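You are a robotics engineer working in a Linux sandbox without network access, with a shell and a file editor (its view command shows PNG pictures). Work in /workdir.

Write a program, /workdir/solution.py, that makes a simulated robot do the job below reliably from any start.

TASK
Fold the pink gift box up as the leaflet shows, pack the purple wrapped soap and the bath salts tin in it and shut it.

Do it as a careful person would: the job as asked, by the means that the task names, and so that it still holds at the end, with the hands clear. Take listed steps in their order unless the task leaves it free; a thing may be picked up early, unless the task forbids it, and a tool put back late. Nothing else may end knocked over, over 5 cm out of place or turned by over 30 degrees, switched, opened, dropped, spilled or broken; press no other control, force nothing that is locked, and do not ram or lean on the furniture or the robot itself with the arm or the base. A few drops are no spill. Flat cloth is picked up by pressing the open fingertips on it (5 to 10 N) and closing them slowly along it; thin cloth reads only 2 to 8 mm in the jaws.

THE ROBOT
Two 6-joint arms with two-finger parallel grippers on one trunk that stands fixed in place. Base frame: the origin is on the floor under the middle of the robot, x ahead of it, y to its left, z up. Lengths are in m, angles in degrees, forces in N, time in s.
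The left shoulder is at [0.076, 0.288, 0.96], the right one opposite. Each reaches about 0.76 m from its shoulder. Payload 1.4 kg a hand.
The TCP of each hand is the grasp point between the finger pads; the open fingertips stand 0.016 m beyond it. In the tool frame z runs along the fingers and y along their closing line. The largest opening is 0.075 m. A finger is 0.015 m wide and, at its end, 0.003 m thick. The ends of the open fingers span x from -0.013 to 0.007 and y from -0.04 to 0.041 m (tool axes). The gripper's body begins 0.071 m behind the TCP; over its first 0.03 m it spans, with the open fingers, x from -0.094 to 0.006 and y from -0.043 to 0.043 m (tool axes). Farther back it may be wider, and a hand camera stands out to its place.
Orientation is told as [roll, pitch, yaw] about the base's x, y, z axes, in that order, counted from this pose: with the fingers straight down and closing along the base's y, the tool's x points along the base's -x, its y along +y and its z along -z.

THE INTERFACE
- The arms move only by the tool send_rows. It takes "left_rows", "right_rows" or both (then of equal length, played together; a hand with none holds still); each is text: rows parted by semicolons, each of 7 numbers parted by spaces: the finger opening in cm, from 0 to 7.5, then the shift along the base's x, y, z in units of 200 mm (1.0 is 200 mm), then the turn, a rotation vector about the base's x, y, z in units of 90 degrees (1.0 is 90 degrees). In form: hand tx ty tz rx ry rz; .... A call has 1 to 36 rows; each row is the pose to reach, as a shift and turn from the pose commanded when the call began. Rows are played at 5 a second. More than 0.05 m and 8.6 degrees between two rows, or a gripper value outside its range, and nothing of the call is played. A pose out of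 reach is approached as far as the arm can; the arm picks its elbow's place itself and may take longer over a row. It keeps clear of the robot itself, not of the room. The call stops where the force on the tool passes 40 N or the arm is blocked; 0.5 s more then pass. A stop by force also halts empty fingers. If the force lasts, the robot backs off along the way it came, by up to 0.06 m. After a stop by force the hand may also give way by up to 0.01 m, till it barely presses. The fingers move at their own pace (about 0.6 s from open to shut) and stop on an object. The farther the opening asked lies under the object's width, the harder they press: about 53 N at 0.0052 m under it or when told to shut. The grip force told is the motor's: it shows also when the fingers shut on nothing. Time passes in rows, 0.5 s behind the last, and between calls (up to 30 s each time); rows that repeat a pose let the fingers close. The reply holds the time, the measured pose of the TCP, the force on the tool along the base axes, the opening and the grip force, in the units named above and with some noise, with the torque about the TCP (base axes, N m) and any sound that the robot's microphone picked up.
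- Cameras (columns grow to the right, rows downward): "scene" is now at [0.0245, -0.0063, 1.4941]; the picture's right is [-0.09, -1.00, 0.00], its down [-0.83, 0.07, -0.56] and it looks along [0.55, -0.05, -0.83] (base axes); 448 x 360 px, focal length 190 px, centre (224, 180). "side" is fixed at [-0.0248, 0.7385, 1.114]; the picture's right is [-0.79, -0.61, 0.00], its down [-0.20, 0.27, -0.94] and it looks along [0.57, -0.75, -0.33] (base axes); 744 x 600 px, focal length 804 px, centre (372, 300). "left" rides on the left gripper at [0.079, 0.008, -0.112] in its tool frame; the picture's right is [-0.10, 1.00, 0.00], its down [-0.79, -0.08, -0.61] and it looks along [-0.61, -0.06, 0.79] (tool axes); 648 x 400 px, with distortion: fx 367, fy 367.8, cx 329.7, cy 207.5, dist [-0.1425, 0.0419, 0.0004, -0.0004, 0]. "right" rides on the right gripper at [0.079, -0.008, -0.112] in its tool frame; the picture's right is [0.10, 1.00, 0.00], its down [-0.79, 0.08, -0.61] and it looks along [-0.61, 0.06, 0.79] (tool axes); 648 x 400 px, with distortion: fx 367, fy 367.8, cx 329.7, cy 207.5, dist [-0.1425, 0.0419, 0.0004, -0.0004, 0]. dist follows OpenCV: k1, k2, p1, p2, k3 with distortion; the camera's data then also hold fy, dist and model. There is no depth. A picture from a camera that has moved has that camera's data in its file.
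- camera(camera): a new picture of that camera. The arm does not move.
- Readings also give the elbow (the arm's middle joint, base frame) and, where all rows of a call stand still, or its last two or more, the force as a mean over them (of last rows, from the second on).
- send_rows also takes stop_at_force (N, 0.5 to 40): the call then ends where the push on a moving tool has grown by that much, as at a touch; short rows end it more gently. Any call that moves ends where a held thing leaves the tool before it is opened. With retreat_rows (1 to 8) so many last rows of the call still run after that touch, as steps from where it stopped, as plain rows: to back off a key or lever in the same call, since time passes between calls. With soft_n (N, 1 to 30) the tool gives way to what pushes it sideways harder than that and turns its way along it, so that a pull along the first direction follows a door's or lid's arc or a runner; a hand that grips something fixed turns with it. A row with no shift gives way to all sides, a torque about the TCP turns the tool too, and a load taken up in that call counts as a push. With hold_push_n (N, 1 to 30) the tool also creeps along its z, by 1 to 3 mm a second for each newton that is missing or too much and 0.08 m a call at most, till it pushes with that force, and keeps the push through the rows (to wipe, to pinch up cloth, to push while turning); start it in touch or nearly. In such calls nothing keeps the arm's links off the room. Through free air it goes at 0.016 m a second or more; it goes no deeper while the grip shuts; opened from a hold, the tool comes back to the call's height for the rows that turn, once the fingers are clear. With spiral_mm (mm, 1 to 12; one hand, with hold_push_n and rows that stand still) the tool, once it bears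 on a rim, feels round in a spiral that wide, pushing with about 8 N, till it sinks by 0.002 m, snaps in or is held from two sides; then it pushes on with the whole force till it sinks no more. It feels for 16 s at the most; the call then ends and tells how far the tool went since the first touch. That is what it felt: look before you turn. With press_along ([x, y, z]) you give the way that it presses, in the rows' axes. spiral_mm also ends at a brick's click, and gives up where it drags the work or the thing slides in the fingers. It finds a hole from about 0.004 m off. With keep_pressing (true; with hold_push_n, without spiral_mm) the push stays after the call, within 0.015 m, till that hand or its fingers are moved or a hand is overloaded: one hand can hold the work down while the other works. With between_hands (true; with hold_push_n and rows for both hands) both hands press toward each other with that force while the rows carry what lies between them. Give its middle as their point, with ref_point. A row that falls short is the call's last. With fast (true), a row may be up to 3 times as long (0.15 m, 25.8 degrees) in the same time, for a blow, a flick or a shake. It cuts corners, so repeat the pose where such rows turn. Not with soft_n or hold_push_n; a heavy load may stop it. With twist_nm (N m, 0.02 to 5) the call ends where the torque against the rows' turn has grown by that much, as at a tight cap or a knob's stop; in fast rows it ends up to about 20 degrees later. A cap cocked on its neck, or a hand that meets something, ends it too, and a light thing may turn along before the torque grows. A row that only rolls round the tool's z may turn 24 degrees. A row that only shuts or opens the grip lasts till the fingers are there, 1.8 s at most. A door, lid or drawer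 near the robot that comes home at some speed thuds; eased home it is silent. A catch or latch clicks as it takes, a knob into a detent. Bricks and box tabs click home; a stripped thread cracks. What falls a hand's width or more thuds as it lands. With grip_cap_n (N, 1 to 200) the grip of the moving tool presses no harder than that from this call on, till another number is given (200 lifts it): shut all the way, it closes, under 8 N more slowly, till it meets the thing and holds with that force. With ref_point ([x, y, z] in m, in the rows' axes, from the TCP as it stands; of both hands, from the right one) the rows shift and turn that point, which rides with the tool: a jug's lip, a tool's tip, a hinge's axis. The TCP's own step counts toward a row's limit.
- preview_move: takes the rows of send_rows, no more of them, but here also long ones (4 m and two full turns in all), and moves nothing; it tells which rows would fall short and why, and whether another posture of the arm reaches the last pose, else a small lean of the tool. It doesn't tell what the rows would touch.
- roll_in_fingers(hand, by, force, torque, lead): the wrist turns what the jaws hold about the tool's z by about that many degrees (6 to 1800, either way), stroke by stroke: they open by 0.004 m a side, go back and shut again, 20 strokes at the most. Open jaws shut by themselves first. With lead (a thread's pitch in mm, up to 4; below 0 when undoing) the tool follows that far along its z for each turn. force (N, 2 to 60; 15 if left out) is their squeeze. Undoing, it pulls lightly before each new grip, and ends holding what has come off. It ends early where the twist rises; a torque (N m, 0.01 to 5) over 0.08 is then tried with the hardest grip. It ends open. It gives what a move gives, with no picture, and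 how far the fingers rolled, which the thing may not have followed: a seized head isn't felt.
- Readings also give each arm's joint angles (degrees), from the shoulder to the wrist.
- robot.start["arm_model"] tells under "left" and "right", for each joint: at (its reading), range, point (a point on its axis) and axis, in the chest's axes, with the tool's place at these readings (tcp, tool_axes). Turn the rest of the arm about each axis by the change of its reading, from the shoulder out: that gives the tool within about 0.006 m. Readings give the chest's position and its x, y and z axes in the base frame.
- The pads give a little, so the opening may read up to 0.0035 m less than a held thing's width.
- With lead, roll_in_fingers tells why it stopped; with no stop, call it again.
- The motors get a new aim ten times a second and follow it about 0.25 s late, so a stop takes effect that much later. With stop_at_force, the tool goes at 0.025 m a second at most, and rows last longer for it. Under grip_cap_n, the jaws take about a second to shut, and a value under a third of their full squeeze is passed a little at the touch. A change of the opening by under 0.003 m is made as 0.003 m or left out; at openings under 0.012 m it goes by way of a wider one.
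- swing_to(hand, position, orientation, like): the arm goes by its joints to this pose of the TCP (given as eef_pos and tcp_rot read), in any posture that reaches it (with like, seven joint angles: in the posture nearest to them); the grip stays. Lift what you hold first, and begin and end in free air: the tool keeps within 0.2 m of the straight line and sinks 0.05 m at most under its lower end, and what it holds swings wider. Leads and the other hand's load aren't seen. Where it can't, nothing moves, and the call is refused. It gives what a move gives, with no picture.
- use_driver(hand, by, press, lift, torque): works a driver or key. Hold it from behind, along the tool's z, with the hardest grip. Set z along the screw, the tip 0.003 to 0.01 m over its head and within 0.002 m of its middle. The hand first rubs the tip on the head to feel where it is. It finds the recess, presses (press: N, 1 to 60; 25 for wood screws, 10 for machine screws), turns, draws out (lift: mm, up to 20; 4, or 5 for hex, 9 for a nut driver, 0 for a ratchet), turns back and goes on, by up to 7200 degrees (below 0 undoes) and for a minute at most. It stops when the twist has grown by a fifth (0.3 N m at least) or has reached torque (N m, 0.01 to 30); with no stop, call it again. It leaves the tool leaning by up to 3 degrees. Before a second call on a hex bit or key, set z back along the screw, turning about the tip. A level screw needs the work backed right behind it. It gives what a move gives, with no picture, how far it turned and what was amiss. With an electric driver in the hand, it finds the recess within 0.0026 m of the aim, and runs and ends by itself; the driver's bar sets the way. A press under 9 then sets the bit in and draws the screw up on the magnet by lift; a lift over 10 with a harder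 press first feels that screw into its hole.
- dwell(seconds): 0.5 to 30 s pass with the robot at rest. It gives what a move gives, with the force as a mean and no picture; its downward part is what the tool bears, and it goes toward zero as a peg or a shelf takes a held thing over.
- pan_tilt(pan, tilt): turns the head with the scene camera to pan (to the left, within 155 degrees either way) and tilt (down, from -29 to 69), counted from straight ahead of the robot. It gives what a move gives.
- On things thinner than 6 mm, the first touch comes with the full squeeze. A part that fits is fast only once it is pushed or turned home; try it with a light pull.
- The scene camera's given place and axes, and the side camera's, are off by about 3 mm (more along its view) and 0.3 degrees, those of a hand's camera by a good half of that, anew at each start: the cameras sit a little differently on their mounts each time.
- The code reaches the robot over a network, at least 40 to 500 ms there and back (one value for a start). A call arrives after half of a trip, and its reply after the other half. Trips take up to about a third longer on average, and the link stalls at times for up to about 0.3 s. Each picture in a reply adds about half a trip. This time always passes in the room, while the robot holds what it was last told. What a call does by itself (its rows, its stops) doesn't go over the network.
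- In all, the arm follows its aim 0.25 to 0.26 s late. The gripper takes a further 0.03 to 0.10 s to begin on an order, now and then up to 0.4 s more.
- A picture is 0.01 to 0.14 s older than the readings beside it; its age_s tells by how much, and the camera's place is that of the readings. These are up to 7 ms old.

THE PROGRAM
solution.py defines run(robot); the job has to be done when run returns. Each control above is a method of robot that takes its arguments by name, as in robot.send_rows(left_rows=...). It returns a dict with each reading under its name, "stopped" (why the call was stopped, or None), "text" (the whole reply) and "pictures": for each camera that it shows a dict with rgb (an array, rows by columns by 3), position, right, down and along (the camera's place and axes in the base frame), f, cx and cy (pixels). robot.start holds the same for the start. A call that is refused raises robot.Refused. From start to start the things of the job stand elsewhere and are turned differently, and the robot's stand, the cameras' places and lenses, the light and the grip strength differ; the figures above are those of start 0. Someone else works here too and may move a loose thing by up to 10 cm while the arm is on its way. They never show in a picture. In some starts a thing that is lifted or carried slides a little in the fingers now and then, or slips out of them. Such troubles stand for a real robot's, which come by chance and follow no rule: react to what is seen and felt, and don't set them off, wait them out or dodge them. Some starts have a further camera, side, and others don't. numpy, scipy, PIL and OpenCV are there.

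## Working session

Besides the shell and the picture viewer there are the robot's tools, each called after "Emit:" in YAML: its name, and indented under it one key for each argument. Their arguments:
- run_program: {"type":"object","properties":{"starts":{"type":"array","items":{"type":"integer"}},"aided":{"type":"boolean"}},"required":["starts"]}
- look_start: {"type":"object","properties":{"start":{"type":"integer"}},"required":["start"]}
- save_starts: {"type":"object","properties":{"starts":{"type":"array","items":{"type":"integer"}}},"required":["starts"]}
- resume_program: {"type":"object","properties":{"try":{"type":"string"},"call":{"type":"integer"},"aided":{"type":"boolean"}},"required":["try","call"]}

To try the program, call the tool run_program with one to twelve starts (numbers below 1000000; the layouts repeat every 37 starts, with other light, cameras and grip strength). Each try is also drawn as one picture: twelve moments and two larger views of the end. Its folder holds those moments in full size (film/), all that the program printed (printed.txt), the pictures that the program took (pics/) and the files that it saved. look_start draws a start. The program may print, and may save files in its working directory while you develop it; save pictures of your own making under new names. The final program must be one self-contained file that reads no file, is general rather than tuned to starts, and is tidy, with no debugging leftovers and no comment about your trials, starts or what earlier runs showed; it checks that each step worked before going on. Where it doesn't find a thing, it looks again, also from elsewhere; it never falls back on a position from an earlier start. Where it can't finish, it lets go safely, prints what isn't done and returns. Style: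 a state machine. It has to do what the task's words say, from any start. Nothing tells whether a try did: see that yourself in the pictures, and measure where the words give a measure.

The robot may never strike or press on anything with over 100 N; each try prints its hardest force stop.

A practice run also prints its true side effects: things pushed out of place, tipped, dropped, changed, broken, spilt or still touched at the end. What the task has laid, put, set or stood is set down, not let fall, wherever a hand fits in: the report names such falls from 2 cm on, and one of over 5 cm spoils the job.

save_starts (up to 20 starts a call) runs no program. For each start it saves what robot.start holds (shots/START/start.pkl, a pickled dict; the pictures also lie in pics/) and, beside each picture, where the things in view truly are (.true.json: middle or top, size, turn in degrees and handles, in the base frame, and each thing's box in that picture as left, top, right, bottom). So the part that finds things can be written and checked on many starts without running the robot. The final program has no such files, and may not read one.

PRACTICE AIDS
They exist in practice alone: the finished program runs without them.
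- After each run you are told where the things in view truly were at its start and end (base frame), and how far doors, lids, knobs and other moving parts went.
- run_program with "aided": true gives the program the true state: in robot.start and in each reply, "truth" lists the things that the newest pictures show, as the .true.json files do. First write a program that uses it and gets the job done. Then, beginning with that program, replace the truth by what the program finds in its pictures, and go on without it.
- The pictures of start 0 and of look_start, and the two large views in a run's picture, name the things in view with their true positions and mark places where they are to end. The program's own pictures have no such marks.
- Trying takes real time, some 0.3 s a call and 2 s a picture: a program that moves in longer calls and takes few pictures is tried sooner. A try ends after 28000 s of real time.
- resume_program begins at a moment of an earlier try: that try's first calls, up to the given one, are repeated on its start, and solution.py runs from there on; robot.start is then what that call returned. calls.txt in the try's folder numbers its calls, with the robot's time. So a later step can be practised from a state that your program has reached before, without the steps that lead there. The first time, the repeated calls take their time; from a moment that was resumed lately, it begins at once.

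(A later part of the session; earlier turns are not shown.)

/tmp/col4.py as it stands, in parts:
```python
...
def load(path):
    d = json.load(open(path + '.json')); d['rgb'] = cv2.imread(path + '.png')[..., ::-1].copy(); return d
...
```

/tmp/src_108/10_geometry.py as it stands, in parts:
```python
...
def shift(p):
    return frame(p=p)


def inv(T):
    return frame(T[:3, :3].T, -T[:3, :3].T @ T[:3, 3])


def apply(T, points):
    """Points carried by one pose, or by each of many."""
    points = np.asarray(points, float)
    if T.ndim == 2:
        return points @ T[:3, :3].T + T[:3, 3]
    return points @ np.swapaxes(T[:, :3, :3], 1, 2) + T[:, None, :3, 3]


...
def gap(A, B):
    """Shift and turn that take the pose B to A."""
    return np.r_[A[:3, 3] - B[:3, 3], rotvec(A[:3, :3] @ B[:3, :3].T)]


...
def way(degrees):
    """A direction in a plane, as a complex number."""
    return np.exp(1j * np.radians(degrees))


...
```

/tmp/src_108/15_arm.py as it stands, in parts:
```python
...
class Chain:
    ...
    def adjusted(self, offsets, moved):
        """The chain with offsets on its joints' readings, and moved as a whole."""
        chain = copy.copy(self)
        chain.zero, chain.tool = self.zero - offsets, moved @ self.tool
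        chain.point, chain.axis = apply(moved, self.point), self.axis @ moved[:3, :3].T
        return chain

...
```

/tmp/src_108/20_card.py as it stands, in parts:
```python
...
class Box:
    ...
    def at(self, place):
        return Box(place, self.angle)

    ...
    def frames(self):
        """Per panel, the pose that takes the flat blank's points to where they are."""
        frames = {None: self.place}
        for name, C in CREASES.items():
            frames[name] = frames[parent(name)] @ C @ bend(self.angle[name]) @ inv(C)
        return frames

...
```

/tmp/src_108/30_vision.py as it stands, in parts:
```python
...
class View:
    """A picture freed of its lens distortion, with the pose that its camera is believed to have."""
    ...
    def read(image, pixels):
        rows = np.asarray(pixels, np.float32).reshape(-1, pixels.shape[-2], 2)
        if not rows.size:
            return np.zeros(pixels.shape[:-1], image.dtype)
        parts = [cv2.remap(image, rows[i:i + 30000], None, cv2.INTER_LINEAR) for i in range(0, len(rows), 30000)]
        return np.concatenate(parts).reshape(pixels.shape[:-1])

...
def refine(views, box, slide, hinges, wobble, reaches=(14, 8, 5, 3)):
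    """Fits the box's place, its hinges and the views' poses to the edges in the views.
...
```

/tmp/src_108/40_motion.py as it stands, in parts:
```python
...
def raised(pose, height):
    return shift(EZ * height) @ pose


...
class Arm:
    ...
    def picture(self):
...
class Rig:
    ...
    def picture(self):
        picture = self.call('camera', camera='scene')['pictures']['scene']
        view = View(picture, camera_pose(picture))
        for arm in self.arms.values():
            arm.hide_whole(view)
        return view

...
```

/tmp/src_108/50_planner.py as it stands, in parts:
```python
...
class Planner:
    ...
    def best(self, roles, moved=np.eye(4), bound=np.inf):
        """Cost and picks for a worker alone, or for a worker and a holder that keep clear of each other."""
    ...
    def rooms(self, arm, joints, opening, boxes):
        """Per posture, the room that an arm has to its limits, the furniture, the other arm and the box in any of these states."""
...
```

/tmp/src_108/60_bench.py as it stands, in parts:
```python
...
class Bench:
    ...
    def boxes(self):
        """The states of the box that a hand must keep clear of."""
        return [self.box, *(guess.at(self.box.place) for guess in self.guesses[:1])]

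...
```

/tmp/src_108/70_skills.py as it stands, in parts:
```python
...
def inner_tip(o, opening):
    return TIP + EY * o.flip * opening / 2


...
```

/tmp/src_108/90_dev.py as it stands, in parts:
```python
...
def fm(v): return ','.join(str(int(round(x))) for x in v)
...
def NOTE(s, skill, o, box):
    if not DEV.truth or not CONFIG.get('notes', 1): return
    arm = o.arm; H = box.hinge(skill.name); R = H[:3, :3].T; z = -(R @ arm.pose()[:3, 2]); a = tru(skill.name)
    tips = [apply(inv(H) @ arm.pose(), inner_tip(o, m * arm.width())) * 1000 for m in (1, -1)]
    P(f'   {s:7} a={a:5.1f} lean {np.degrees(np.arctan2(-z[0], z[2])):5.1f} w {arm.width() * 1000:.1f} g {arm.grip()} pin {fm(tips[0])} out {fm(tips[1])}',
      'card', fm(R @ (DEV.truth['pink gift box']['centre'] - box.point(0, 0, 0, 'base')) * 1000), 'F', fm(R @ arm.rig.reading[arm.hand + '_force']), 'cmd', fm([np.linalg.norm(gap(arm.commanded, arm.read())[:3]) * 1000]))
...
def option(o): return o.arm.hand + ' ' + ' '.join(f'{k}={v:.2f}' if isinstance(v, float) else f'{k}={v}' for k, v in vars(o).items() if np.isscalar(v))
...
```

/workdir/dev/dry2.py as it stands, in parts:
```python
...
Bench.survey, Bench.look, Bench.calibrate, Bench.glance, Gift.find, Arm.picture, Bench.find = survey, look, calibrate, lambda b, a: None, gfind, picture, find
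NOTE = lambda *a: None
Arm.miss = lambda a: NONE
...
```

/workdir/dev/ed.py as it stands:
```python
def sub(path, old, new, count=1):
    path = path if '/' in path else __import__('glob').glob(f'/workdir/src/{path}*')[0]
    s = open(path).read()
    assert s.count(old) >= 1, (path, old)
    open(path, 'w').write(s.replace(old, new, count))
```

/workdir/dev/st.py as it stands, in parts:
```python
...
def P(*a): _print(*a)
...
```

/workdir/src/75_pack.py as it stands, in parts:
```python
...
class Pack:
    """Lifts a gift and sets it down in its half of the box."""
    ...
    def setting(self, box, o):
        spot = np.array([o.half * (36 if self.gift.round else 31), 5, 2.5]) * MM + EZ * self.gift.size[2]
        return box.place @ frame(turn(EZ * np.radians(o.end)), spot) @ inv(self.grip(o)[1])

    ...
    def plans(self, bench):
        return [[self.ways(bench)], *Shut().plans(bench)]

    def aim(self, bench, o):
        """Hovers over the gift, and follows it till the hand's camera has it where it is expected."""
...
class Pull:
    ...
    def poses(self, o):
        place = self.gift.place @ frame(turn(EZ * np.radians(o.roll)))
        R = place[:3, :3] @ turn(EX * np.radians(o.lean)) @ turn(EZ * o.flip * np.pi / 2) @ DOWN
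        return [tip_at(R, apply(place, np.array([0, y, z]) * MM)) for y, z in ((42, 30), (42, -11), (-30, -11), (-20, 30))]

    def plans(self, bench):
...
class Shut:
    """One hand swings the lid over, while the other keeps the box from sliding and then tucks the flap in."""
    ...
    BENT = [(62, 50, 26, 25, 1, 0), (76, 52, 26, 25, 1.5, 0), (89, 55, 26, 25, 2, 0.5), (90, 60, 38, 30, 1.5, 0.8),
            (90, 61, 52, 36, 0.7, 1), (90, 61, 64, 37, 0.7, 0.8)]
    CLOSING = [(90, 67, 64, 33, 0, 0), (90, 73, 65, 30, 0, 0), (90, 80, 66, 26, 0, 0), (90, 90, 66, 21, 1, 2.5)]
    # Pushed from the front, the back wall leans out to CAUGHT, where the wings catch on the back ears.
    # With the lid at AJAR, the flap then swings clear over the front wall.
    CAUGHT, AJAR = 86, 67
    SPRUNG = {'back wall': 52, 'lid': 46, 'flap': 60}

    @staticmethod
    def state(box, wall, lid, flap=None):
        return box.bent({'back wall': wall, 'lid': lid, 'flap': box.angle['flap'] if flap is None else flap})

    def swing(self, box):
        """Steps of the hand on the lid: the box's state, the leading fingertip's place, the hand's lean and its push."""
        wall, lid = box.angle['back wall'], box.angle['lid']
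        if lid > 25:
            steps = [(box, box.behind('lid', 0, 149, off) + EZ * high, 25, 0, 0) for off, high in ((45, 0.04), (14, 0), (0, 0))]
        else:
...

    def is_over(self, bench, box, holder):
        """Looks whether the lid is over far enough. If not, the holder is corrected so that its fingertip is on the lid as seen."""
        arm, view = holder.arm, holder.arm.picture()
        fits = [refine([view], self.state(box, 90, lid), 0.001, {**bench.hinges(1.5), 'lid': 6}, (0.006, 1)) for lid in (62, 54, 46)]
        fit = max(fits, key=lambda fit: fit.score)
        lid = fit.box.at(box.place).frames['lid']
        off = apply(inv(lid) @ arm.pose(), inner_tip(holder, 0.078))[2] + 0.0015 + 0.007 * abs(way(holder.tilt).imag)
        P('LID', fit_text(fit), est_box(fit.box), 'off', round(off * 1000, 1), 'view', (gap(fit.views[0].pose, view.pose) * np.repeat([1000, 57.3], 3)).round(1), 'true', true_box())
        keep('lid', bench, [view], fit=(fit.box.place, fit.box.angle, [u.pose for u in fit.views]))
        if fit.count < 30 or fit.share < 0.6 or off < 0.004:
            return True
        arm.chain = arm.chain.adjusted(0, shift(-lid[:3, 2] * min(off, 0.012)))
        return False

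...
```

```bash
cd /workdir; cat src/50_planner.py
```

```text
# ---------------------------------------------------------------- planning
# "Room" is a clearance on a common scale: 1 where it is ample, 0 where none is left.

# The cost of having no way at all: for the step in hand, and for a later one, before which the box can still be moved.
DEAREST = 9, 2


def shortfall(room):
    """What it costs to have only this much room."""
    return np.where(room > 0, np.maximum(1 - room, 0) ** 2 + 0.03 * np.maximum(2.5 - room, 0), np.inf)


def card_room(box, poses, opening, touch=(), skip=()):
    """Per pose, the room between the hand and the card. The fingertips may meet the panels in touch."""
    def need(z, touched):
        return np.where(touched, np.interp(z, (-0.06, -0.015, 0), (0.005, -0.002, -0.008)), np.interp(z, (-0.06, 0), (0.007, 0.002)))

    keep, touched = (np.isin(RIM.panel, numbers(names)) for names in (set(PANELS) - set(skip), touch))
    local = (box.rim[keep] - poses[:, None, :3, 3]) @ poses[:, :3, :3]
    spare = (hand_distance(local, opening) - HALF_CARD * MM - need(local[..., 2], touched[keep])).min(1)
    hand = np.vstack(hand_parts(round(opening, 3)))
    points = apply(poses, hand)
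    for name in {'base', 'back wall', 'lid', 'front wall', *SIDES} - set(skip):
        spare = np.minimum(spare, (box.block(name).distance(points) - need(hand[:, 2], name in touch)).min(1))
    return spare / 0.006


def link_room(box, points, radii):
    """Per posture, the room between the balls that stand for an arm's links and the card."""
    return np.min([(box.block(name).distance(points[:, radii > 0]) - radii[radii > 0]).min(1) for name in PANELS], 0) / 0.015


class Ways:
    """The ways in which a hand might do its part, cheapest first.

    trace gives an option's tool poses, one for each of boxes; with no boxes, these poses do not move with the box. It also
    sets the option's cost, and may set its support (one or two points that must have the table under them), its void (two
    that must not), its errand (poses elsewhere, which shun must keep clear of) and the hand that it is for.
    press is a force (N) that the hand should be able to exert, and avoid lists last postures of tries that were in vain.
    """

    def __init__(self, options, trace, boxes, opening, touch=(), skip=(), ignore=(), press=NONE, shun=None, avoid=()):
        poses, room = np.array([trace(option) for option in options]), np.full(len(options), 9.0)
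        for k, box in enumerate(boxes):
            left = room > 0
            if left.any():
                room[left] = np.minimum(room[left], card_room(box, poses[left, k], opening, touch, skip))
        cost = shortfall(room) + np.array([option.cost for option in options])
        order = np.argsort(cost)[:np.isfinite(cost).sum()]
        self.options, self.poses, self.cost = [options[i] for i in order], poses[order], cost[order]
        self.opening, self.ignore, self.press, self.shun, self.avoid, self.still = opening, ignore, press, shun, avoid, not boxes
        self.hands = np.array([getattr(option, 'hand', '') for option in self.options])
        self.support, self.void = (np.reshape([np.broadcast_to(getattr(option, name, anywhere), (2, 3)) for option in self.options], (-1, 2, 3))
                                   for name, anywhere in (('support', 2 * EX), ('void', -2 * EX)))


class Shape:
    """An arm in one posture, as an obstacle to the other."""

    def __init__(self, arm, joints, opening):
        (points,), radii = arm.chain.body(joints, round(opening, 3))
        self.tool, self.opening = arm.chain.poses(joints)[0], opening
        self.centres, self.radii = points[radii > 0], radii[radii > 0]

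    def room(self, arm, joints, opening):
        points, radii = arm.chain.body(joints, round(opening, 3))
        to_arm = (np.linalg.norm(points[:, :, None] - self.centres, axis=-1) - self.radii).min(-1)
        to_hand = hand_distance(apply(inv(self.tool), points), self.opening)
        return (np.minimum(to_hand - 0.003, to_arm - 0.014) - radii).min(1) / 0.02


class Planner:
    """Knows the furniture. Picks the ways to work, the places for the box and the paths through free air."""
    CORE = patch((-0.04, 0.04), (-0.03, 0.085))

    def __init__(self, rig, table, leaflet, tray):
        self.arms, self.random = rig.arms, np.random.default_rng(0)
        self.edge, self.table = table, Block(table, (0, -2, -0.06), (2, 2, 0))
        slope = leaflet @ frame(turn(EY * np.arctan2(LEAFLET.back, LEAFLET.height)))
        self.things = {'leaflet': Block(slope, (0, -LEAFLET.width / 2, -0.1),
                                        (0.2, LEAFLET.width / 2, np.hypot(LEAFLET.back, LEAFLET.height))),
                       'tray': Block(tray, (*-TRAY / 2, 0), (*TRAY / 2, 0.026)),
                       # A nook with a basket on its roof stands on the table's far left corner.
                       'roof': Block(table, (0.37, leaflet[1, 3], 0.29), (1, 1, 0.6)),
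                       'wall': Block(table, (0.41, leaflet[1, 3] + 0.56, 0), (1, 1, 0.6))}

    def inland(self, points):
        return apply(inv(self.edge), points)[..., 0]

    def clearance(self, arm, joints, opening, touching=True, ignore=()):
        """Per posture, the room between an arm and the robot and the furniture. Touching fingers may meet the table."""
        points, radii = arm.chain.body(joints, round(opening, 3))
        fingers = np.r_[np.vstack(hand_parts(round(opening, 3)))[:, 2] > -0.045, np.zeros((radii > 0).sum(), bool)]
        from_column = np.linalg.norm(points[:, :-6, :2] - arm.chain.point[0, :2], axis=-1) - radii[:-6]
        rooms = [(from_column - 0.1) / 0.03, (self.table.distance(points) - radii - 0.003 + fingers * touching) / 0.012]
        rooms += [(block.distance(points) - radii - 0.005) / 0.02
                  for block in (TRUNK, SHELF, *(self.things[name] for name in self.things if name not in ignore))]
        return np.min([room.min(1) for room in rooms], 0)

    def picks(self, ways, arm, moved):
        """The best of the ways for one arm, were the box moved by this much."""
        footing = np.minimum(self.inland(apply(moved, ways.support)) - 0.008, -0.004 - self.inland(apply(moved, ways.void))).min(1) / 0.008
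        left = np.flatnonzero((footing > 0) & (ways.hands != OTHER[arm.hand]))
        if not len(left):
            return []
        poses = ways.poses[left] if ways.still else moved @ ways.poses[left]
        joints, ease = (v.reshape(*poses.shape[:2], -1) for v in arm.chain.ease(poses.reshape(-1, 4, 4)))
        room = np.where(np.abs(np.diff(joints, axis=1)).max((1, 2), initial=0) < 1.8, ease.min((1, 2)), -1)
        cost = ways.cost[left] + shortfall(footing[left] + 0.2)
        cost += sum(0.25 * np.exp(-4 * np.sum((joints[:, -1] - old) ** 2, 1)) for old in ways.avoid)
        order = np.argsort(cost + shortfall(room))[:min((room > 0).sum(), 24)]
        if not len(order):
            return []
        clear = self.clearance(arm, joints[order].reshape(-1, 6), ways.opening, True, ways.ignore).reshape(len(order), -1)
        cost = cost[order] + shortfall(np.minimum(room[order], clear.min(1)))
        if ways.shun:
            errands, box = np.concatenate([ways.options[i].errand for i in left[order]]), ways.shun.at(moved @ ways.shun.place)
            body = arm.chain.body(arm.chain.solve(errands)[0], round(ways.opening, 3))
            room = np.minimum(card_room(box, errands, ways.opening) / 2 - 0.5, link_room(box, *body) - 0.5)
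            cost += shortfall(room.reshape(len(order), -1).min(1))
        if ways.press.any():
            far = arm.chain.yields(joints[order].reshape(-1, 6), moved[:3, :3] @ ways.press, TIP)[1].reshape(len(order), -1)
            cost += 0.6 * np.maximum(far[:, 1:].mean(1) / MOST_LEAD - 0.7, 0)
        return [SimpleNamespace(**{**vars(ways.options[left[i]]), 'cost': c}, arm=arm, poses=poses[i], joints=joints[i])
                for c, i in sorted(zip(cost, order)) if np.isfinite(c)]

    def best(self, roles, moved=np.eye(4), bound=np.inf):
        """Cost and picks for a worker alone, or for a worker and a holder that keep clear of each other."""
        best = bound, None
        for hand, arm in self.arms.items():
            workers = self.picks(roles[0], arm, moved)
            if not workers or workers[0].cost >= best[0]:
                continue
            if len(roles) == 1:
                best = workers[0].cost, workers[:1]
                continue
            for holder in self.picks(roles[1], self.arms[OTHER[hand]], moved):
                rivals = [worker for worker in workers[:10] if worker.cost + holder.cost < best[0]]
                if rivals:
                    room = Shape(holder.arm, holder.joints[-1], roles[1].opening).room(
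                        arm, np.concatenate([worker.joints for worker in rivals]), roles[0].opening)
                    cost = shortfall(room.reshape(len(rivals), -1).min(1)) + [holder.cost + worker.cost for worker in rivals]
                    if cost.min() < best[0]:
                        best = cost.min(), [rivals[cost.argmin()], holder]
        return best if best[1] else (np.inf, None)

    def stations(self, box):
        """A grid of moves of the box, the cell that leaves it be, and how much room it has in each cell."""
        x, y, yaw = *box.place[:2, 3], heading(box.place)
        dx, dy = np.arange(-15, 16) * 0.02, np.arange(-14, 15) * 0.04
        dx = dx[(dx == 0) | (np.abs(self.inland(box.place[:3, 3]) + dx - 0.15) < 0.14)]
        dy = dy[(dy == 0) | (np.abs(y + dy - 0.08) < 0.28)]
        moves = np.array([[[lying(x + a, y + b, yaw + c) @ inv(box.place) for c in range(0, 360, 15)] for b in dy] for a in dx])
        here, flat = (np.abs(dx).argmin(), np.abs(dy).argmin(), 0), moves.reshape(-1, 4, 4)
        points = apply(flat, box.rim[::2])
        room = np.min([block.distance(points).min(1) for block in (TRUNK, SHELF, *self.things.values())], 0) / 0.02 - 0.3
        room = np.minimum(room, self.inland(apply(flat @ box.place, self.CORE)).min(1) / 0.01).reshape(moves.shape[:3])
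        return moves, here, np.where(room >= min(room[here], 0), np.maximum(room, 0.05), -1)

    def carries(self, grips, moves, here, fit):
        """Per cell, the cost of getting the box there; and a function that gives the first leg of that way."""
        cells, links, turning = np.arange(fit.size).reshape(fit.shape), [], any(o.side for o in grips.options)
        free, holds = np.flatnonzero(fit > 0), list(itertools.product(self.arms.values(), range(len(grips.options))))
        steps = [d for d in itertools.product((-1, 0, 1), repeat=3) if d > (0, 0, 0) and (turning or not d[2])]
        nearby = [np.roll(np.pad(cells, [(1, 1), (1, 1), (0, 0)], constant_values=-1), d, (0, 1, 2))[1:-1, 1:-1].ravel() for d in steps]
        for n, (arm, i) in enumerate(holds, 1):
            joints, room, moved = np.zeros((fit.size + 1, 6)), np.full(fit.size + 1, -1.0), moves.reshape(-1, 4, 4)[free]
            joints[free], room[free] = arm.chain.ease(moved @ grips.poses[i, -1])
            room[free] = np.minimum(room[free], np.maximum(self.inland(apply(moved, grips.support[i])).min(1) / 0.01, 0.4))
            near = np.flatnonzero(room > 0.3)
            if len(near):
                room[near] = np.minimum(room[near], self.clearance(arm, joints[near], grips.opening))
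            near = np.flatnonzero(room > 0.3)
            cramped = np.clip(0.3 - arm.chain.ease(moves.reshape(-1, 4, 4)[near] @ grips.poses[i, 0])[1], 0, 3)
            links.append((near, near + n * fit.size, 0.06 + 0.3 * cramped + (grips.cost[i] + shortfall(room[near])) / 6))
            for d, others in zip(steps, nearby):
                a = near[(room[others[near]] > 0.3) & (np.abs(joints[near] - joints[others[near]]).max(1) < 0.6)]
                tight = shortfall(np.minimum(fit.flat[a], fit.flat[others[a]]))
                links.append((a + n * fit.size, others[a] + n * fit.size, 0.006 * np.linalg.norm(d) + 0.1 * tight))
        size = fit.size * (len(holds) + 1)
        starts, ends, lengths = map(np.concatenate, zip(*links or [(free[:0],) * 3]))
        cost, before = dijkstra(coo_matrix((lengths, (starts, ends)), (size, size)), False, cells[here], True)

        def first_leg(cell):
            nodes = [cell]
            while before[nodes[0]] >= 0:
                nodes.insert(0, before[nodes[0]])
            leg = list(itertools.takewhile(lambda node: node >= fit.size, nodes[1:]))
            arm, i = holds[leg[0] // fit.size - 1]
            return SimpleNamespace(**vars(grips.options[i]), arm=arm, moves=[moves.reshape(-1, 4, 4)[node % fit.size] for node in leg])

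        return cost[:fit.size], first_leg

    def station(self, box, wishes, grips, bound):
        """The wish that costs least once the box is moved for it, and the first leg of that move; or Nones if none is under bound."""
        moves, here, fit = self.stations(box)
        way_there, first_leg = self.carries(grips, moves, here, fit)
        way_there = np.where(way_there > 0, way_there + 0.3 * shortfall(fit.ravel()), np.inf)
        floors, best = [[min(sum(ways.cost.min(initial=9) for ways in roles) + 0.05, most) for roles, most in zip(wish.plans, DEAREST)]
                        for wish in wishes], None
        for cell in np.argsort(way_there):
            hopes = [way_there[cell] + wish.wear + sum(floor) for wish, floor in zip(wishes, floors)]
            if min(hopes) + 0.15 >= bound:
                break
            for wish, floor, total in zip(wishes, floors, hopes):
                for roles, least, most in zip(wish.plans, floor, DEAREST):
                    if total < bound:
                        total += min(self.best(roles, moves.reshape(-1, 4, 4)[cell], bound - total + least)[0], most) - least
                if total < bound:
                    bound, best = total, (wish, cell)
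        return (best[0], first_leg(best[1])) if best else (None, None)

    def free_room(self, arm, joints, opening, boxes):
        return self.rooms(arm, joints, opening, boxes).min(0)

    def rooms(self, arm, joints, opening, boxes):
        """Per posture, the room that an arm has to its limits, the furniture, the other arm and the box in any of these states."""
        poses, other = arm.chain.poses(joints), self.arms[OTHER[arm.hand]]
        (solved, ease), (points, radii) = arm.chain.ease(poses), arm.chain.body(joints, round(opening, 3))
        rooms = [np.where(np.abs(solved - joints).max(1) < 0.01, ease + 0.5, -1), self.clearance(arm, joints, opening, False),
                 Shape(other, other.goal, other.opening).room(arm, joints, opening)]
        for box in boxes:
            rooms += [card_room(box, poses, opening) / 2.5, link_room(box, points, radii)]
            if arm.load is not None:
                rooms += [arm.load.distance((box.rim - poses[:, None, :3, 3]) @ poses[:, :3, :3]).min(1) / 0.008]
                rooms += [block.distance(apply(poses, arm.load.grid(3))).min(1) / 0.008
                          for block in (*map(box.block, PANELS), *self.things.values())]
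        return np.array([*rooms[:3], np.min(rooms[3:], 0)])

    def path(self, arm, pose, opening, boxes):
        """Postures along a way through free air to a pose. It may be tight only near an end that is tight in the same way."""
        start, (end, home) = arm.goal, arm.chain.solve([pose, HOME[arm.hand]])[0]
        at_ends = self.rooms(arm, np.array([start, end]), opening, boxes) - 0.05

        def routes():
            yield ()
            for a, b in ((0.035, 0), (0.04, 0.04), (0.08, 0.08), (0.02, 0.1), (0.1, 0.02), (0.14, 0.14)):
                yield arm.chain.solve([raised(arm.aim(), a), raised(pose, b)])[0]
            for a, b in ((0.05, 0.05), (0.12, 0.05), (0.05, 0.12)):
                yield arm.chain.solve([backed(arm.aim(), a), backed(pose, b)])[0]
            for _ in range(120):
                via = start + np.sort(self.random.random(2))[:, None] * (end - start)
                via[:, :5] += (home - via)[:, :5] * self.random.uniform(0, 0.8)
                yield via + self.random.normal((0, -0.15, -0.1, 0, 0, 0), 0.15, (2, 6))

        def judged(via, fineness):
            path = np.concatenate([np.linspace(a, b, fineness * (int(np.abs(b - a) @ [10, 10, 10, 5, 5, 4]) + 2) + 1)[1:]
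                                   for a, b in zip([start, *via], [*via, end])])
            far = np.linalg.norm(arm.chain.poses(path)[:, None, :3, 3] - [arm.aim()[:3, 3], pose[:3, 3]], axis=-1)
            rooms = self.rooms(arm, path, opening, boxes)
            return SimpleNamespace(path=path[fineness - 1::fineness], rooms=rooms.min(1),
                                   spare=(rooms - np.minimum((at_ends[:, None] + 6 * far).min(-1), 1)).min())

        best = None
        for via in routes():
            if not best or judged(via, 1).spare > best.spare + 0.03:
                best = max(filter(None, (best, judged(via, 4))), key=lambda route: route.spare)
            if best.spare > -0.05:
                break
        if np.any(best.rooms < np.minimum(at_ends.min(1) - 0.4, 0)):
            raise Setback(f'no clear way for the {arm.hand} arm')
        return best.path
```

Emit:
resume_program:
  try: "108_start28"
  call: 629
  aided: true

```text
start 28: the program ran to its end; ended at 2151 s after 48 calls; force stops 1, the hardest at 40 N; side effects: none; picture: runs/109_start28/film.png
truly, at the start (base frame, m): pink gift box middle [0.495, 0.133, 0.721], turned 169.0 degrees; purple wrapped soap middle [0.606, -0.244, 0.734], turned -78.0 degrees; pink gift box inside top [0.495, 0.132, 0.723], turned 169.0 degrees; bath salts tin middle [0.521, -0.256, 0.734], turned -82.0 degrees; pink gift box right front ear middle [0.409, 0.249, 0.721], turned to -0.0 degrees (shut 90.0, open 0.0); pink gift box inner wall middle [0.525, 0.285, 0.721], turned to -0.0 degrees (shut 90.0, open 0.0); pink gift box wall top middle [0.519, 0.257, 0.721], turned to -0.0 degrees (shut 90.0, open 0.0); pink gift box front wall middle [0.514, 0.229, 0.721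], turned to -0.0 degrees (shut 90.0, open 0.0); pink gift box right side middle [0.39, 0.154, 0.721], turned to -0.0 degrees (shut 90.0, open 0.0); pink gift box left front ear middle [0.619, 0.209, 0.721], turned to -0.0 degrees (shut 90.0, open 0.0); black soap tray middle [0.564, -0.25, 0.724], turned -82.0 degrees; pink gift box lid flap middle [0.443, -0.138, 0.721], turned to 0.0 degrees (shut 90.0, open 0.0)
truly, at the end (base frame, m): pink gift box middle [0.458, 0.043, 0.721], turned 160.0 degrees; purple wrapped soap middle [0.434, 0.058, 0.733], turned 70.0 degrees; pink gift box inside top [0.457, 0.041, 0.723], turned 160.0 degrees; bath salts tin middle [0.491, 0.024, 0.733], turned 157.0 degrees; black soap tray middle [0.564, -0.25, 0.724], turned -82.0 degrees; pink gift box right front ear middle [0.433, 0.125, 0.747], turned to 89.6 degrees (shut 90.0, open 0.0); pink gift box wall top middle [0.482, 0.107, 0.773], turned to 81.7 degrees (shut 90.0, open 0.0); pink gift box right side middle [0.381, 0.071, 0.747], turned to 89.7 degrees (shut 90.0, open 0.0); pink gift box front wall middle [0.483, 0.11, 0.747], turned to 89.5 degrees (shut 90.0, open 0.0); pink gift box right lid wing middle [0.385, 0.066, 0.753], turned to 91.9 degrees (shut 90.0, open 0.0); pink gift box inner wall middle [0.48, 0.104, 0.748], turned to 97.5 degrees (shut 90.0, open 0.0); pink gift box lid flap middle [0.479, 0.1, 0.752], turned to 87.5 degrees (shut 90.0, open 0.0); pink gift box back wall middle [0.433, -0.025, 0.747], turned to 87.6 degrees (shut 90.0, open 0.0); pink gift box lid middle [0.456, 0.036, 0.773], turned to 92.2 degrees (shut 90.0, open 0.0); pink gift box left front ear middle [0.531, 0.089, 0.747], turned to 89.6 degrees (shut 90.0, open 0.0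); pink gift box left back ear middle [0.484, -0.039, 0.747], turned to 90.9 degrees (shut 90.0, open 0.0)
truly, parts that move: pink gift box right front ear turns from 90 (shut) to 0 (open) degrees: -0 at the start, -2.1 to 112.3 on the way, 89.6 at the end; pink gift box inner wall turns from 90 (shut) to 0 (open) degrees: -0 at the start, -0 to 107.8 on the way, 97.5 at the end; pink gift box wall top turns from 90 (shut) to 0 (open) degrees: -0 at the start, -0 to 96 on the way, 81.7 at the end; pink gift box front wall turns from 90 (shut) to 0 (open) degrees: -0 at the start, -0.1 to 90.5 on the way, 89.5 at the end; pink gift box right side turns from 90 (shut) to 0 (open) degrees: -0 at the start, -0 to 135.4 on the way, 89.7 at the end; pink gift box left front ear turns from 90 (shut) to 0 (open) degrees: -0 at the start, -0.2 to 111.1 on the way, 89.6 at the end; pink gift box lid flap turns from 90 (shut) to 0 (open) degrees: 0 at the start, 0 to 128.2 on the way, 87.5 at the end; pink gift box right back ear turns from 90 (shut) to 0 (open) degrees: 0 at the start, -2.1 to 155.6 on the way, 90.9 at the end
The box is folded, packed and shut.
```

```bash
cd /workdir; cut -c1-330 runs/109_start28/out.txt | sed 's/ c[0-9]*\]/]/' | head -70
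```

```text
[629 t0] == WORK shut the lid left cost=0.17 | right flip=1 tilt=0 y=0 cost=0.02
[633 t1995]   glance n 60/68 share 0.88 score 3640 missed [] view [-1.5  1.1  0.3  0.3 -0.   0.6] box 1,-1
[637 t2011]   glance n 79/81 share 0.98 score 2813 missed [] view [-1.5 -0.7 -0.6  0.2  0.5 -0.2] box 1,0
[638 t2014]     do:380 l miss -1,0,0 w0  F 0,0,1 457,47,721 y=159.0 t=0 fw=90 wt=82 iw=98 bw=41 flap=61 rs=89 rfe=90 rbe=92 rw=92 ls=89 lfe=90 lbe=92 lw=97
[639 t2016]     do:382 r miss 0,-1,3 w75  F -2,-1,1 
[640 t2024]     do:383 r miss 0,1,0 w75 p 0,0,-2 F 0,0,4 bw=90 lid=46
[641 t2025]     do:385 r miss 4,6,8 w75 p 0,1,-2 F -2,-3,1 457,48,721 bw=91 lid=50
[642 t2025] LID n 43/51 share 0.84 score 3342 missed [] 453,45,721 yaw 158.8 fw=90 wt=86 iw=93 bw=90 lid=52 flap=59 rs=89 rfe=90 rbe=93 rw=93 ls=89 lfe=90 lbe=93 lw=98 off 10.8 view [ 0.7 -4.4  4.4 -0.4 -0.5 -0. ] true 457,48,721 yaw 159.0 tilt 0 fw=90 wt=82 iw=98 bw=91 lid=50 flap=61 rs=89 rfe=90 rbe=92 rw=92 ls=89 lfe=90 lb
[643 t2027]     do:385 r miss 5,6,8 w75 p 0,1,-2 F -2,-3,2 lid=61
[644 t2027] LID n 49/52 share 0.94 score 3403 missed [] 453,45,721 yaw 158.9 fw=90 wt=86 iw=93 bw=90 lid=62 flap=59 rs=89 rfe=90 rbe=93 rw=93 ls=89 lfe=90 lbe=93 lw=98 off 1.7 view [ 1.2  0.4 -0.9 -0.1 -0.3  0. ] true 457,48,721 yaw 159.0 tilt 0 fw=90 wt=82 iw=98 bw=91 lid=61 flap=61 rs=89 rfe=90 rbe=92 rw=92 ls=89 lfe=90 lbe
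[645 t2030]     do:392 l miss 0,1,1 w0  F 4,0,-1 bw=90
[646 t2032]     bend:353 l miss -3,-2,-1 w0 p 0,0,0 F 0,2,2 458,46,721 bw=85 lid=70 flap=79 rbe=91 lbe=90
[646 t2032]     bend:353 r miss -1,0,4 w75 p 0,1,-1 F -1,-1,1 
[647 t2034]     bend:353 l miss 1,0,1 w0 p 0,0,-1 F -1,0,0 flap=73 rbe=90
[647 t2034]     bend:353 r miss -1,0,4 w75 p 0,1,-1 F -1,-1,2 
[648 t2035]     bend:353 l miss 1,0,0 w0 p -1,-1,-1 F 2,2,1 flap=75
[648 t2035]     bend:353 r miss -1,-1,4 w75 p 1,1,-1 F -2,-1,0 
[649 t2036]     bend:353 l miss 2,0,1 w0 p -1,-2,-1 F 0,3,2 lid=71 flap=86
[649 t2036]     bend:353 r miss -1,-1,4 w75 p 1,2,-1 F -1,-3,1 
[650 t2037]     bend:353 l miss 3,1,2 w0 p -1,-2,-1 F -3,3,2 lid=70 flap=99
[650 t2037]     bend:353 r miss -1,-1,4 w75 p 1,2,-1 F -3,-3,0 
[651 t2038]     bend:353 l miss 3,1,3 w0 p -1,-2,-1 F -1,3,1 flap=101
[651 t2038]     bend:353 r miss -1,-1,4 w75 p 1,2,-1 F -3,-4,1 
[652 t2038]     bend:353 l miss 2,1,3 w0 p -1,-2,0 F -3,2,1 
[652 t2038]     bend:353 r miss -1,-1,4 w75 p 1,2,-1 F -2,-2,1 
[653 t2039]     bend:353 l miss 2,1,2 w0 p 0,-2,1 F -1,3,0 
[653 t2039]     bend:353 r miss -1,-1,4 w75 p 1,2,-1 F -1,-2,1 
[654 t2040]     bend:353 l miss 0,1,0 w0 p -1,-3,1 F 3,3,0 flap=107
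[654 t2040]     bend:353 r miss -1,-1,3 w75 p 1,3,-1 F -2,-2,1 
[655 t2042]     bend:353 l miss 0,2,-2 w0 p -1,-3,2 F 4,4,-2 flap=120
[655 t2042]     bend:353 r miss -1,-1,3 w75 p 1,3,-1 F -3,-4,2 
[656 t2045]     do:395 l miss -1,4,-6 w0 p -1,-3,2 F -2,1,0 460,47,721 bw=90 lid=72 flap=126
[656 t2045]     do:395 r miss 0,-3,-5 w75 p 1,3,-2 F -3,-4,4 
[657 t2046]     sink:360 r miss 0,-2,-5 w75 p 1,3,-3 F -4,-4,5 460,48,721 flap=127
[658 t2047]     sink:360 r miss 0,-3,-4 w75 p 1,3,-4 F -1,-2,6 lid=73 flap=128
[659 t2048]     sink:360 r miss 0,-2,-3 w75 p 1,3,-5 F -2,-2,7 
[660 t2049]     sink:360 r miss 0,-2,-2 w75 p 1,3,-6 F 0,-2,6 lid=74
[661 t2050]     sink:360 r miss 1,-1,-1 w75 p 1,3,-7 F -2,-1,7 460,47,721 bw=89 lid=76
[662 t2052]     do:399 l miss 1,0,2 w0  F -1,-1,-1 457,41,721 y=160.0 bw=88 lid=92 flap=88 lbe=89
[662 t2052]     do:399 r miss 5,8,16 w75 p 0,1,-7 F 1,0,4 
[663 t2054]     do:403 r miss 4,4,7 w75 p 0,1,-2 F -2,-3,1 bw=90 lid=93 rs=90 rbe=93 lbe=93
[665 t2087]     do:406 r miss 0,2,0 w75  F 5,2,-1 458,43,721 bw=88 lid=92 rbe=91 lbe=91
[667 t2096]   explain 1 n 91/104 share 0.88 score 1183 missed [] | 460,37,721 yaw 158.3 fw=90 wt=86 iw=93 bw=88 lid=93 flap=53 rs=89 rfe=90 rbe=93 rw=93 ls=89 lfe=90 lbe=93 lw=98
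[669 t2101]   explain 2 n 160/190 share 0.84 score 3118 missed [] | 457,37,721 yaw 159.2 fw=90 wt=86 iw=93 bw=96 lid=89 flap=67 rs=89 rfe=90 rbe=92 rw=93 ls=89 lfe=90 lbe=92 lw=98
[671 t2108]   explain 3 n 262/318 share 0.82 score 4928 missed [] | 456,37,721 yaw 159.5 fw=90 wt=86 iw=93 bw=95 lid=94 flap=62 rs=89 rfe=90 rbe=92 rw=93 ls=89 lfe=90 lbe=92 lw=98
[671 t2108] SEEN  456,37,721 yaw 159.5 fw=90 wt=86 iw=93 bw=95 lid=94 flap=62 rs=89 rfe=90 rbe=92 rw=93 ls=89 lfe=90 lbe=92 lw=98
[671 t2108] TRUE  458,43,721 yaw 160.0 tilt 0 fw=90 wt=82 iw=98 bw=88 lid=92 flap=88 rs=90 rfe=90 rbe=91 rw=92 ls=89 lfe=90 lbe=91 lw=97
[671 t2108] == finish
[676 t2146]   explain 1 n 101/123 share 0.82 score 1216 missed [] | 458,37,722 yaw 159.0 fw=89 wt=86 iw=93 bw=90 lid=91 flap=64 rs=89 rfe=90 rbe=92 rw=93 ls=89 lfe=90 lbe=92 lw=98
[676 t2146] SEEN  458,37,721 yaw 159.0 fw=90 wt=86 iw=93 bw=90 lid=91 flap=64 rs=89 rfe=90 rbe=92 rw=93 ls=89 lfe=90 lbe=92 lw=98
[676 t2146] TRUE  458,43,721 yaw 160.0 tilt 0 fw=90 wt=82 iw=98 bw=88 lid=92 flap=88 rs=90 rfe=90 rbe=91 rw=92 ls=90 lfe=90 lbe=91 lw=97
[677 t2151] PRINT The box is folded, packed and shut.
[677 t2151] END 458,43,721 yaw 160.0 tilt 0 fw=90 wt=82 iw=98 bw=88 lid=92 flap=88 rs=90 rfe=90 rbe=91 rw=92 ls=90 lfe=90 lbe=91 lw=97 {'fold the right side': 3, 'fold the left side': 3, 'fold the left front ear': 1, 'fold the right back ear': 1, 'fold the right front ear': 2, 'fold the left back ear': 1, 'roll the front wal
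```

```bash
cd /workdir; cat > /tmp/e2.py <<'E'
exec(open('/workdir/dev/ed.py').read())
import re
t = open('src/75_pack.py').read()
a, b = t.index('    def is_over('), t.index('    @staticmethod\n    def on_flap')
t = t[:a] + '''    def is_over(self, bench, box, holder):
        """Looks whether the lid is as far over as the holder's readings say. If it is not, corrects that arm by the difference."""
        arm, view, hinges = holder.arm, holder.arm.picture(), {**bench.hinges(1.5), 'back wall': 3, 'lid': 6}
        fits = [refine([view], self.state(box, 90, lid), 0.001, hinges, (0.006, 1)) for lid in (62, 54, 46)]
        fit = max(fits, key=lambda fit: fit.score)
        lid = fit.box.at(box.place).frames['lid']
        deep = apply(inv(lid) @ arm.pose(), inner_tip(holder, 0.078))[2] + 0.0015 + 0.007 * abs(way(holder.tilt).imag)
        if fit.count < 30 or fit.share < 0.7 or -0.007 < deep < 0.0045:
            return True
        arm.chain = arm.chain.adjusted(0, shift(-lid[:3, 2] * np.clip(deep, -0.008, 0.012)))
        return False

''' + t[b:]
open('src/75_pack.py', 'w').write(t)
t = open('src/70_skills.py').read()
t = re.sub(r"\n +NOTE\(.*\)", '', t)
open('src/70_skills.py', 'w').write(t)
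E
python3 /tmp/e2.py; grep -n "NOTE\|P(" src/[1-8]*.py | head; grep -n "top, lean, opening = path" -B3 -A4 src/70_skills.py
cat > /tmp/q2.py <<'E'
exec(open('/workdir/dev/st.py').read())
job, b = state('108_start28', 575)
g = [g for g in b.gifts if 'soap' in g.name][0]
pk = Pack(g)
cost, picks = b.planner.best(pk.plans(b)[0]); o = picks[0]
P(option(o)); arm = o.arm
pose = raised(pk.setting(b.box, o), 0.08)
path = b.planner.path(arm, pose, 0.068, b.boxes())
P('start', np.degrees(arm.goal).round(), 'limits', np.degrees(arm.chain.low).round(), np.degrees(arm.chain.high).round())
for j in path[::3]:
    T = arm.chain.poses(j)[0]
    P(np.degrees(j).round(), fm(T[:3, 3] * 1000), b.planner.rooms(arm, j[None], 0.068, b.boxes())[:, 0].round(1))
# replay of the stored look at the lid
import pickle
for n in (642, 644):
    d = pickle.load(open(f'runs/109_start28/v_{n:04d}_lid.pkl', 'rb')); P(d['angle']['lid'], d['fit'][1]['lid'])
E
export OMP_NUM_THREADS=1 OPENBLAS_NUM_THREADS=1; python3 /tmp/q2.py; ls runs/108_start28 | grep -E "057|058"
```

```text
278-            o.behind = np.clip(self.behind(start, arm.width() / MM), o.behind - 5, o.behind + 5)
279-            path = self.lift(start, o.dip, o.most, o.behind)
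280-            self.squeeze(box, o, path[1:, 1:], hold=1)
281:        top, lean, opening = path[-1]
282-        bench.expect({self.name: max(start, self.rest(top))}, high=20)
283-        bench.rig.wait(15 if top > self.top - 15 else 4)
284-        back = np.linspace((lean, opening), (min(lean, 12), min(self.edge(start, o.behind).real + 15, 74)), 7)[1:]
285-        # The pin lifts slowly at first, or the springing card might rock the box over.
right roll=180 lean=-12 cant=-12 cost=1.71 hand=right half=-1 end=-90
start [-21.  -2. 112.  60.  90. -21.] limits [-148.  -88.    2.  -88.    2. -118.] [173. 118. 175.  88. 178. 118.]
[-20.  -0. 110.  60.  90. -21.] 311,-417,951 [ 3.3  2.  15.7 12.6]
[-16.   5. 104.  61.  89. -21.] 345,-405,953 [ 3.2  2.8 14.2 11.5]
[-11.  10.  97.  62.  89. -22.] 377,-389,953 [ 3.1  3.7 12.6 10.2]
[ -7.  15.  91.  62.  89. -22.] 407,-368,951 [ 3.1  4.5 10.9  8.7]
[ -3.  20.  84.  63.  88. -23.] 435,-343,947 [3.  5.2 9.3 7.2]
[  2.  26.  78.  64.  88. -23.] 460,-315,942 [2.9 6.  8.3 5.8]
[  6.  31.  71.  64.  87. -24.] 481,-282,935 [2.9 6.7 7.2 4.7]
[ 10.  36.  65.  65.  87. -24.] 499,-247,926 [2.8 7.3 5.3 3.4]
[ 14.  41.  58.  66.  87. -25.] 511,-209,916 [2.7 7.4 4.3 2.2]
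[ 19.  46.  52.  66.  86. -25.] 519,-170,904 [2.7 6.8 3.8 1.6]
[ 23.  52.  46.  67.  86. -26.] 521,-130,891 [2.6 6.3 2.8 1.7]
[ 27.  57.  39.  68.  86. -26.] 518,-89,877 [2.2 6.4 1.7 2. ]
[ 31.  62.  33.  68.  85. -27.] 510,-49,862 [1.6 6.3 0.7 3.2]
[ 36.  67.  26.  69.  85. -27.] 497,-10,846 [ 0.9  6.3 -0.3  2.9]
[ 40.  72.  20.  70.  84. -28.] 479,27,830 [ 0.3  5.9 -1.1  2.1]
0.37760243614581723 52.49244576202173
0.37760243614581723 61.813725984419825
my_0058_left.jpg
my_0575_left.jpg
my_0579_right.jpg
my_0582_right.jpg
my_0584_right.jpg
state_0058.bin
state_0575.bin
state_0579.bin
v_0058_look.pkl
v_0575_look.pkl
v_0579_look.pkl
v_0582_glance.pkl
```

```bash
cd /workdir; sed -i 's/^NOTE = lambda \*a: None/Shut.is_over = lambda *a: True/' dev/dry2.py; export OMP_NUM_THREADS=1 OPENBLAS_NUM_THREADS=1; (timeout 400 python3 dev/dry2.py noisy 11 > /tmp/dry_b.txt 2>&1 &); cat > /tmp/q3.py <<'E'
exec(open('/workdir/dev/st.py').read())
import pickle
job, b = state('108_start28', 629)
sh = Shut(); cost, (o, h) = b.planner.best(sh.plans(b)[0])
for n in (642, 644):
    d = pickle.load(open(f'runs/109_start28/v_{n:04d}_lid.pkl', 'rb')); s = d['views'][0]
    v = View(dict(rgb=cv2.imdecode(s['jpg'], 1)[..., ::-1].copy(), f=s['f'], cx=s['centre'][0] + .5, cy=s['centre'][1] + .5), s['pose']); v.clear = cv2.imdecode(s['clear'], 0)
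    arm = h.arm; arm.picture = lambda: v; arm.pose = lambda: v.pose @ inv(arm.lens)
    before = arm.aim()
    P(sh.is_over(b, b.box.at(d['place']), h), fm(gap(arm.aim(), before)[:3] * 1000))
E
python3 /tmp/q3.py; cat src/10_geometry.py src/35_room.py
```

```text
False -2,-6,8
True 0,0,0
"""Folds the pink gift box as its leaflet shows, packs the soap and the tin in it and shuts it.

The box is tracked as a tree of hinged panels that is fitted to the hand cameras' pictures. The same
pictures calibrate the arms. A state machine works on the first goal of the leaflet that the tracked
box does not meet, and looks again after every step.

Base-frame lengths are in m. Places on the card are in mm, and hinge angles are in degrees.
"""
import collections
import contextlib
import copy
import functools
import itertools
import re
from types import SimpleNamespace

import cv2
import numpy as np
from scipy.optimize import least_squares
from scipy.sparse import coo_matrix
from scipy.sparse.csgraph import dijkstra
from scipy.spatial.transform import Rotation

HANDS = ('left', 'right')
OTHER = {'left': 'right', 'right': 'left'}
EX, EY, EZ = np.eye(3)
NONE = np.zeros(3)
DOWN = np.diag([-1.0, 1.0, -1.0])
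TABLE = 0.72
MM = 0.001


class Setback(Exception):
    """A step cannot go on as planned."""


# ---------------------------------------------------------------- geometry

def unit(v):
    return np.asarray(v, float) / np.linalg.norm(v)


def turn(vector):
    return cv2.Rodrigues(np.asarray(vector, float))[0]


def rotvec(R):
    return Rotation.from_matrix(R).as_rotvec()


def frame(R=np.eye(3), p=NONE):
    T = np.eye(4)
    T[:3, :3], T[:3, 3] = R, p
    return T


def shift(p):
    return frame(p=p)


def inv(T):
    return frame(T[:3, :3].T, -T[:3, :3].T @ T[:3, 3])


def apply(T, points):
    """Points carried by one pose, or by each of many."""
    points = np.asarray(points, float)
    if T.ndim == 2:
        return points @ T[:3, :3].T + T[:3, 3]
    return points @ np.swapaxes(T[:, :3, :3], 1, 2) + T[:, None, :3, 3]


def about(point, vector):
    R = turn(vector)
    return frame(R, point - R @ point)


def gap(A, B):
    """Shift and turn that take the pose B to A."""
    return np.r_[A[:3, 3] - B[:3, 3], rotvec(A[:3, :3] @ B[:3, :3].T)]


def square(axes):
    u, _, vt = np.linalg.svd(np.array(axes, float).T)
    return u @ vt


def from_rpy(angles):
    return Rotation.from_euler('xyz', angles, degrees=True).as_matrix() @ DOWN


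def to_rpy(R):
    return Rotation.from_matrix(R @ DOWN).as_euler('xyz', degrees=True)


def lying(x, y, yaw, z=TABLE + 1.5 * MM):
    return frame(turn(EZ * np.radians(yaw)), (x, y, z))


def levelled(T):
    return lying(*T[:2, 3], heading(T))


def heading(T):
    return np.degrees(np.arctan2(T[1, 0], T[0, 0]))


def wrapped(degrees):
    return (degrees + 180) % 360 - 180


def way(degrees):
    """A direction in a plane, as a complex number."""
    return np.exp(1j * np.radians(degrees))


def choices(**values):
    return [SimpleNamespace(**dict(zip(values, v))) for v in itertools.product(*values.values())]


class Block:
    """A cuboid obstacle."""

    def __init__(self, pose, low, high):
        low, high = np.array(low, float), np.array(high, float)
        self.pose, self.half = pose @ shift((low + high) / 2), (high - low) / 2
        self.into = inv(self.pose)

    def distance(self, points):
        d = np.abs(apply(self.into, points)) - self.half
        return np.linalg.norm(np.maximum(d, 0), axis=-1) + np.minimum(d.max(-1), 0)

    def grid(self, count=2):
        return apply(self.pose, np.array(list(itertools.product(np.linspace(-1, 1, count), repeat=3))) * self.half)


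# ---------------------------------------------------------------- finding the furniture, the box and the gifts

LEAFLET = SimpleNamespace(width=0.425, height=0.26, back=0.15)
TRAY = np.array([0.19, 0.14])


def patch(xs, ys):
    return np.array([(x, y, 0.0) for x in xs for y in ys])


def template(*parts):
    """Points and weights from pairs of points and their weight in all."""
    return np.vstack([p for p, _ in parts]), np.concatenate([np.full(len(p), w / len(p)) for p, w in parts])


def find_table(view):
    """Frame of the table's near edge, where the dark floor ends."""
    along = np.linspace(-0.45, 0.45, 40)
    image = np.clip((view.colours(1.0)[0] - 135) / 50, -1, 1) * view.clear
    parts = template((patch((0.006, 0.02, 0.04), along), 1), (patch((-0.006, -0.02, -0.04), along), -1))
    return search([view], [image], *parts, lying(0.3, 0, 0, TABLE), (0.2, 0), 12, turn_step=3)


def usual(view, image, table):
    """The value that an image has on the bare wood of the table."""
    points = apply(table, patch(np.linspace(0.03, 0.3, 8), np.linspace(-0.5, 0.5, 24)))
    return np.percentile(view.read(image, view.project(points)[0]), 60)


def find_leaflet(view, table):
    """Frame of the leaflet's foot: paper beyond it, wood before and beside it."""
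    half = LEAFLET.width / 2
    sheet = patch((0.03, 0.1, 0.25, 0.5), np.linspace(0.008 - half, half - 0.008, 14))
    beside = patch((0.03, 0.1, 0.25, 0.4), (-half - 0.01, -half - 0.025, half + 0.01, half + 0.025))
    sheet, beside = (p[:, :1] * [LEAFLET.back, 0, LEAFLET.height] + p * EY for p in (sheet, beside))
    parts = template((sheet, -1), (beside, 0.4), (patch((-0.008, -0.022), np.linspace(-half, half, 16)), 0.6))
    _, g, b = view.colours(1.0)
    yellow = (g - b) / (g + b + 20)
    wood = np.clip((yellow - usual(view, yellow, table) + 0.045) / 0.02, -1, 1) * view.clear
    return search([view], [wood], *parts, table @ shift((0.4, 0, 0)), (0.14, 0.35), 24, 0.015)


def outline(size, beyond, count=8):
    x, y = np.asarray(size) / 2 + beyond
    return np.r_[patch((-x, x), np.linspace(-y, y, count)), patch(np.linspace(-x, x, count), (-y, y))]


def find_tray(view, table):
    """Frame of the tray: a dark rectangle on the bright table."""
    red = view.colours(1.0)[0]
    parts = template((outline(TRAY, -0.008), -1), (outline(TRAY, 0.009), 1))
    image = np.clip((red / usual(view, red, table) - 0.7) / 0.12, -1, 1) * view.clear
    return search([view], [image], *parts, table @ shift((0.2, -0.05, 0)), (0.16, 0.45), 90, 0.015, 10)


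def leaflet_corners(leaflet):
    return apply(leaflet, [(t * LEAFLET.back, y * LEAFLET.width / 2, t * LEAFLET.height) for t in (0, 1) for y in (-1, 1)])


def find_box(view, box, table):
    """Fits the box, folded as it is, to the scene camera's view of the whole table."""
    starts = [relocate([view], box.at(lying(table[0, 3] + 0.15, 0.1, yaw)), (0.2, 0.42), 45, (0.02, 9)) for yaw in range(0, 360, 90)]
    fits = [refine([view], start, 0.01, dict.fromkeys(PANELS, 0.1), (1e-5, 1e-3), (4, 3, 2)) for start in starts]
    return max(fits, key=lambda fit: fit.score)


def ring(radius, count=16):
    return np.array([(p.real, p.imag, 0) for p in radius * way(np.arange(count) * 360 / count)])


class Gift:
    """A thing to pack. tint tells its colour from all others, and marks is the pattern of that colour on its top."""

    def __init__(self, name, size, force, tint, marks):
        self.name, self.size, self.force, self.tint, self.marks = name, np.array(size), force, tint, marks
        self.round = size[0] == size[1]
        # Its place on the table, or where it lies in the box's frame once it is packed.
        self.place = self.spot = None

    def find(self, views, near, reach):
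        """The frame of its top, if the views show it."""
        images = [np.clip(self.tint(*view.colours(1.2)), -1, 1) * view.clear for view in views]
        near = lying(*near[:2], 0, TABLE + 0.003 + self.size[2])
        place, score = search(views, images, *self.marks, near, reach, 0 if self.round else 90, 0.008, 10)
        return place if score > 0.42 else None

    def block(self, place):
        return Block(place, -self.size * [0.5, 0.5, 1], self.size * [0.5, 0.5, 0])


def gifts():
    soap = np.array([0.084, 0.052])
    return [Gift('purple wrapped soap', (*soap, 0.02), 15, lambda r, g, b: np.minimum(b - g - 12, b - g - 0.6 * (r - g)) / 6,
                 template((outline(soap, -0.003), 1), (outline(soap, 0.022), -0.3), (outline(soap, -0.017), -0.3))),
            Gift('bath salts tin', (0.056, 0.056, 0.021), 40, lambda r, g, b: (g - r - 13) / 8,
                 template((ring(0.023), 1), (ring(0.017), 0.3), (ring(0.031), -1)))]
```

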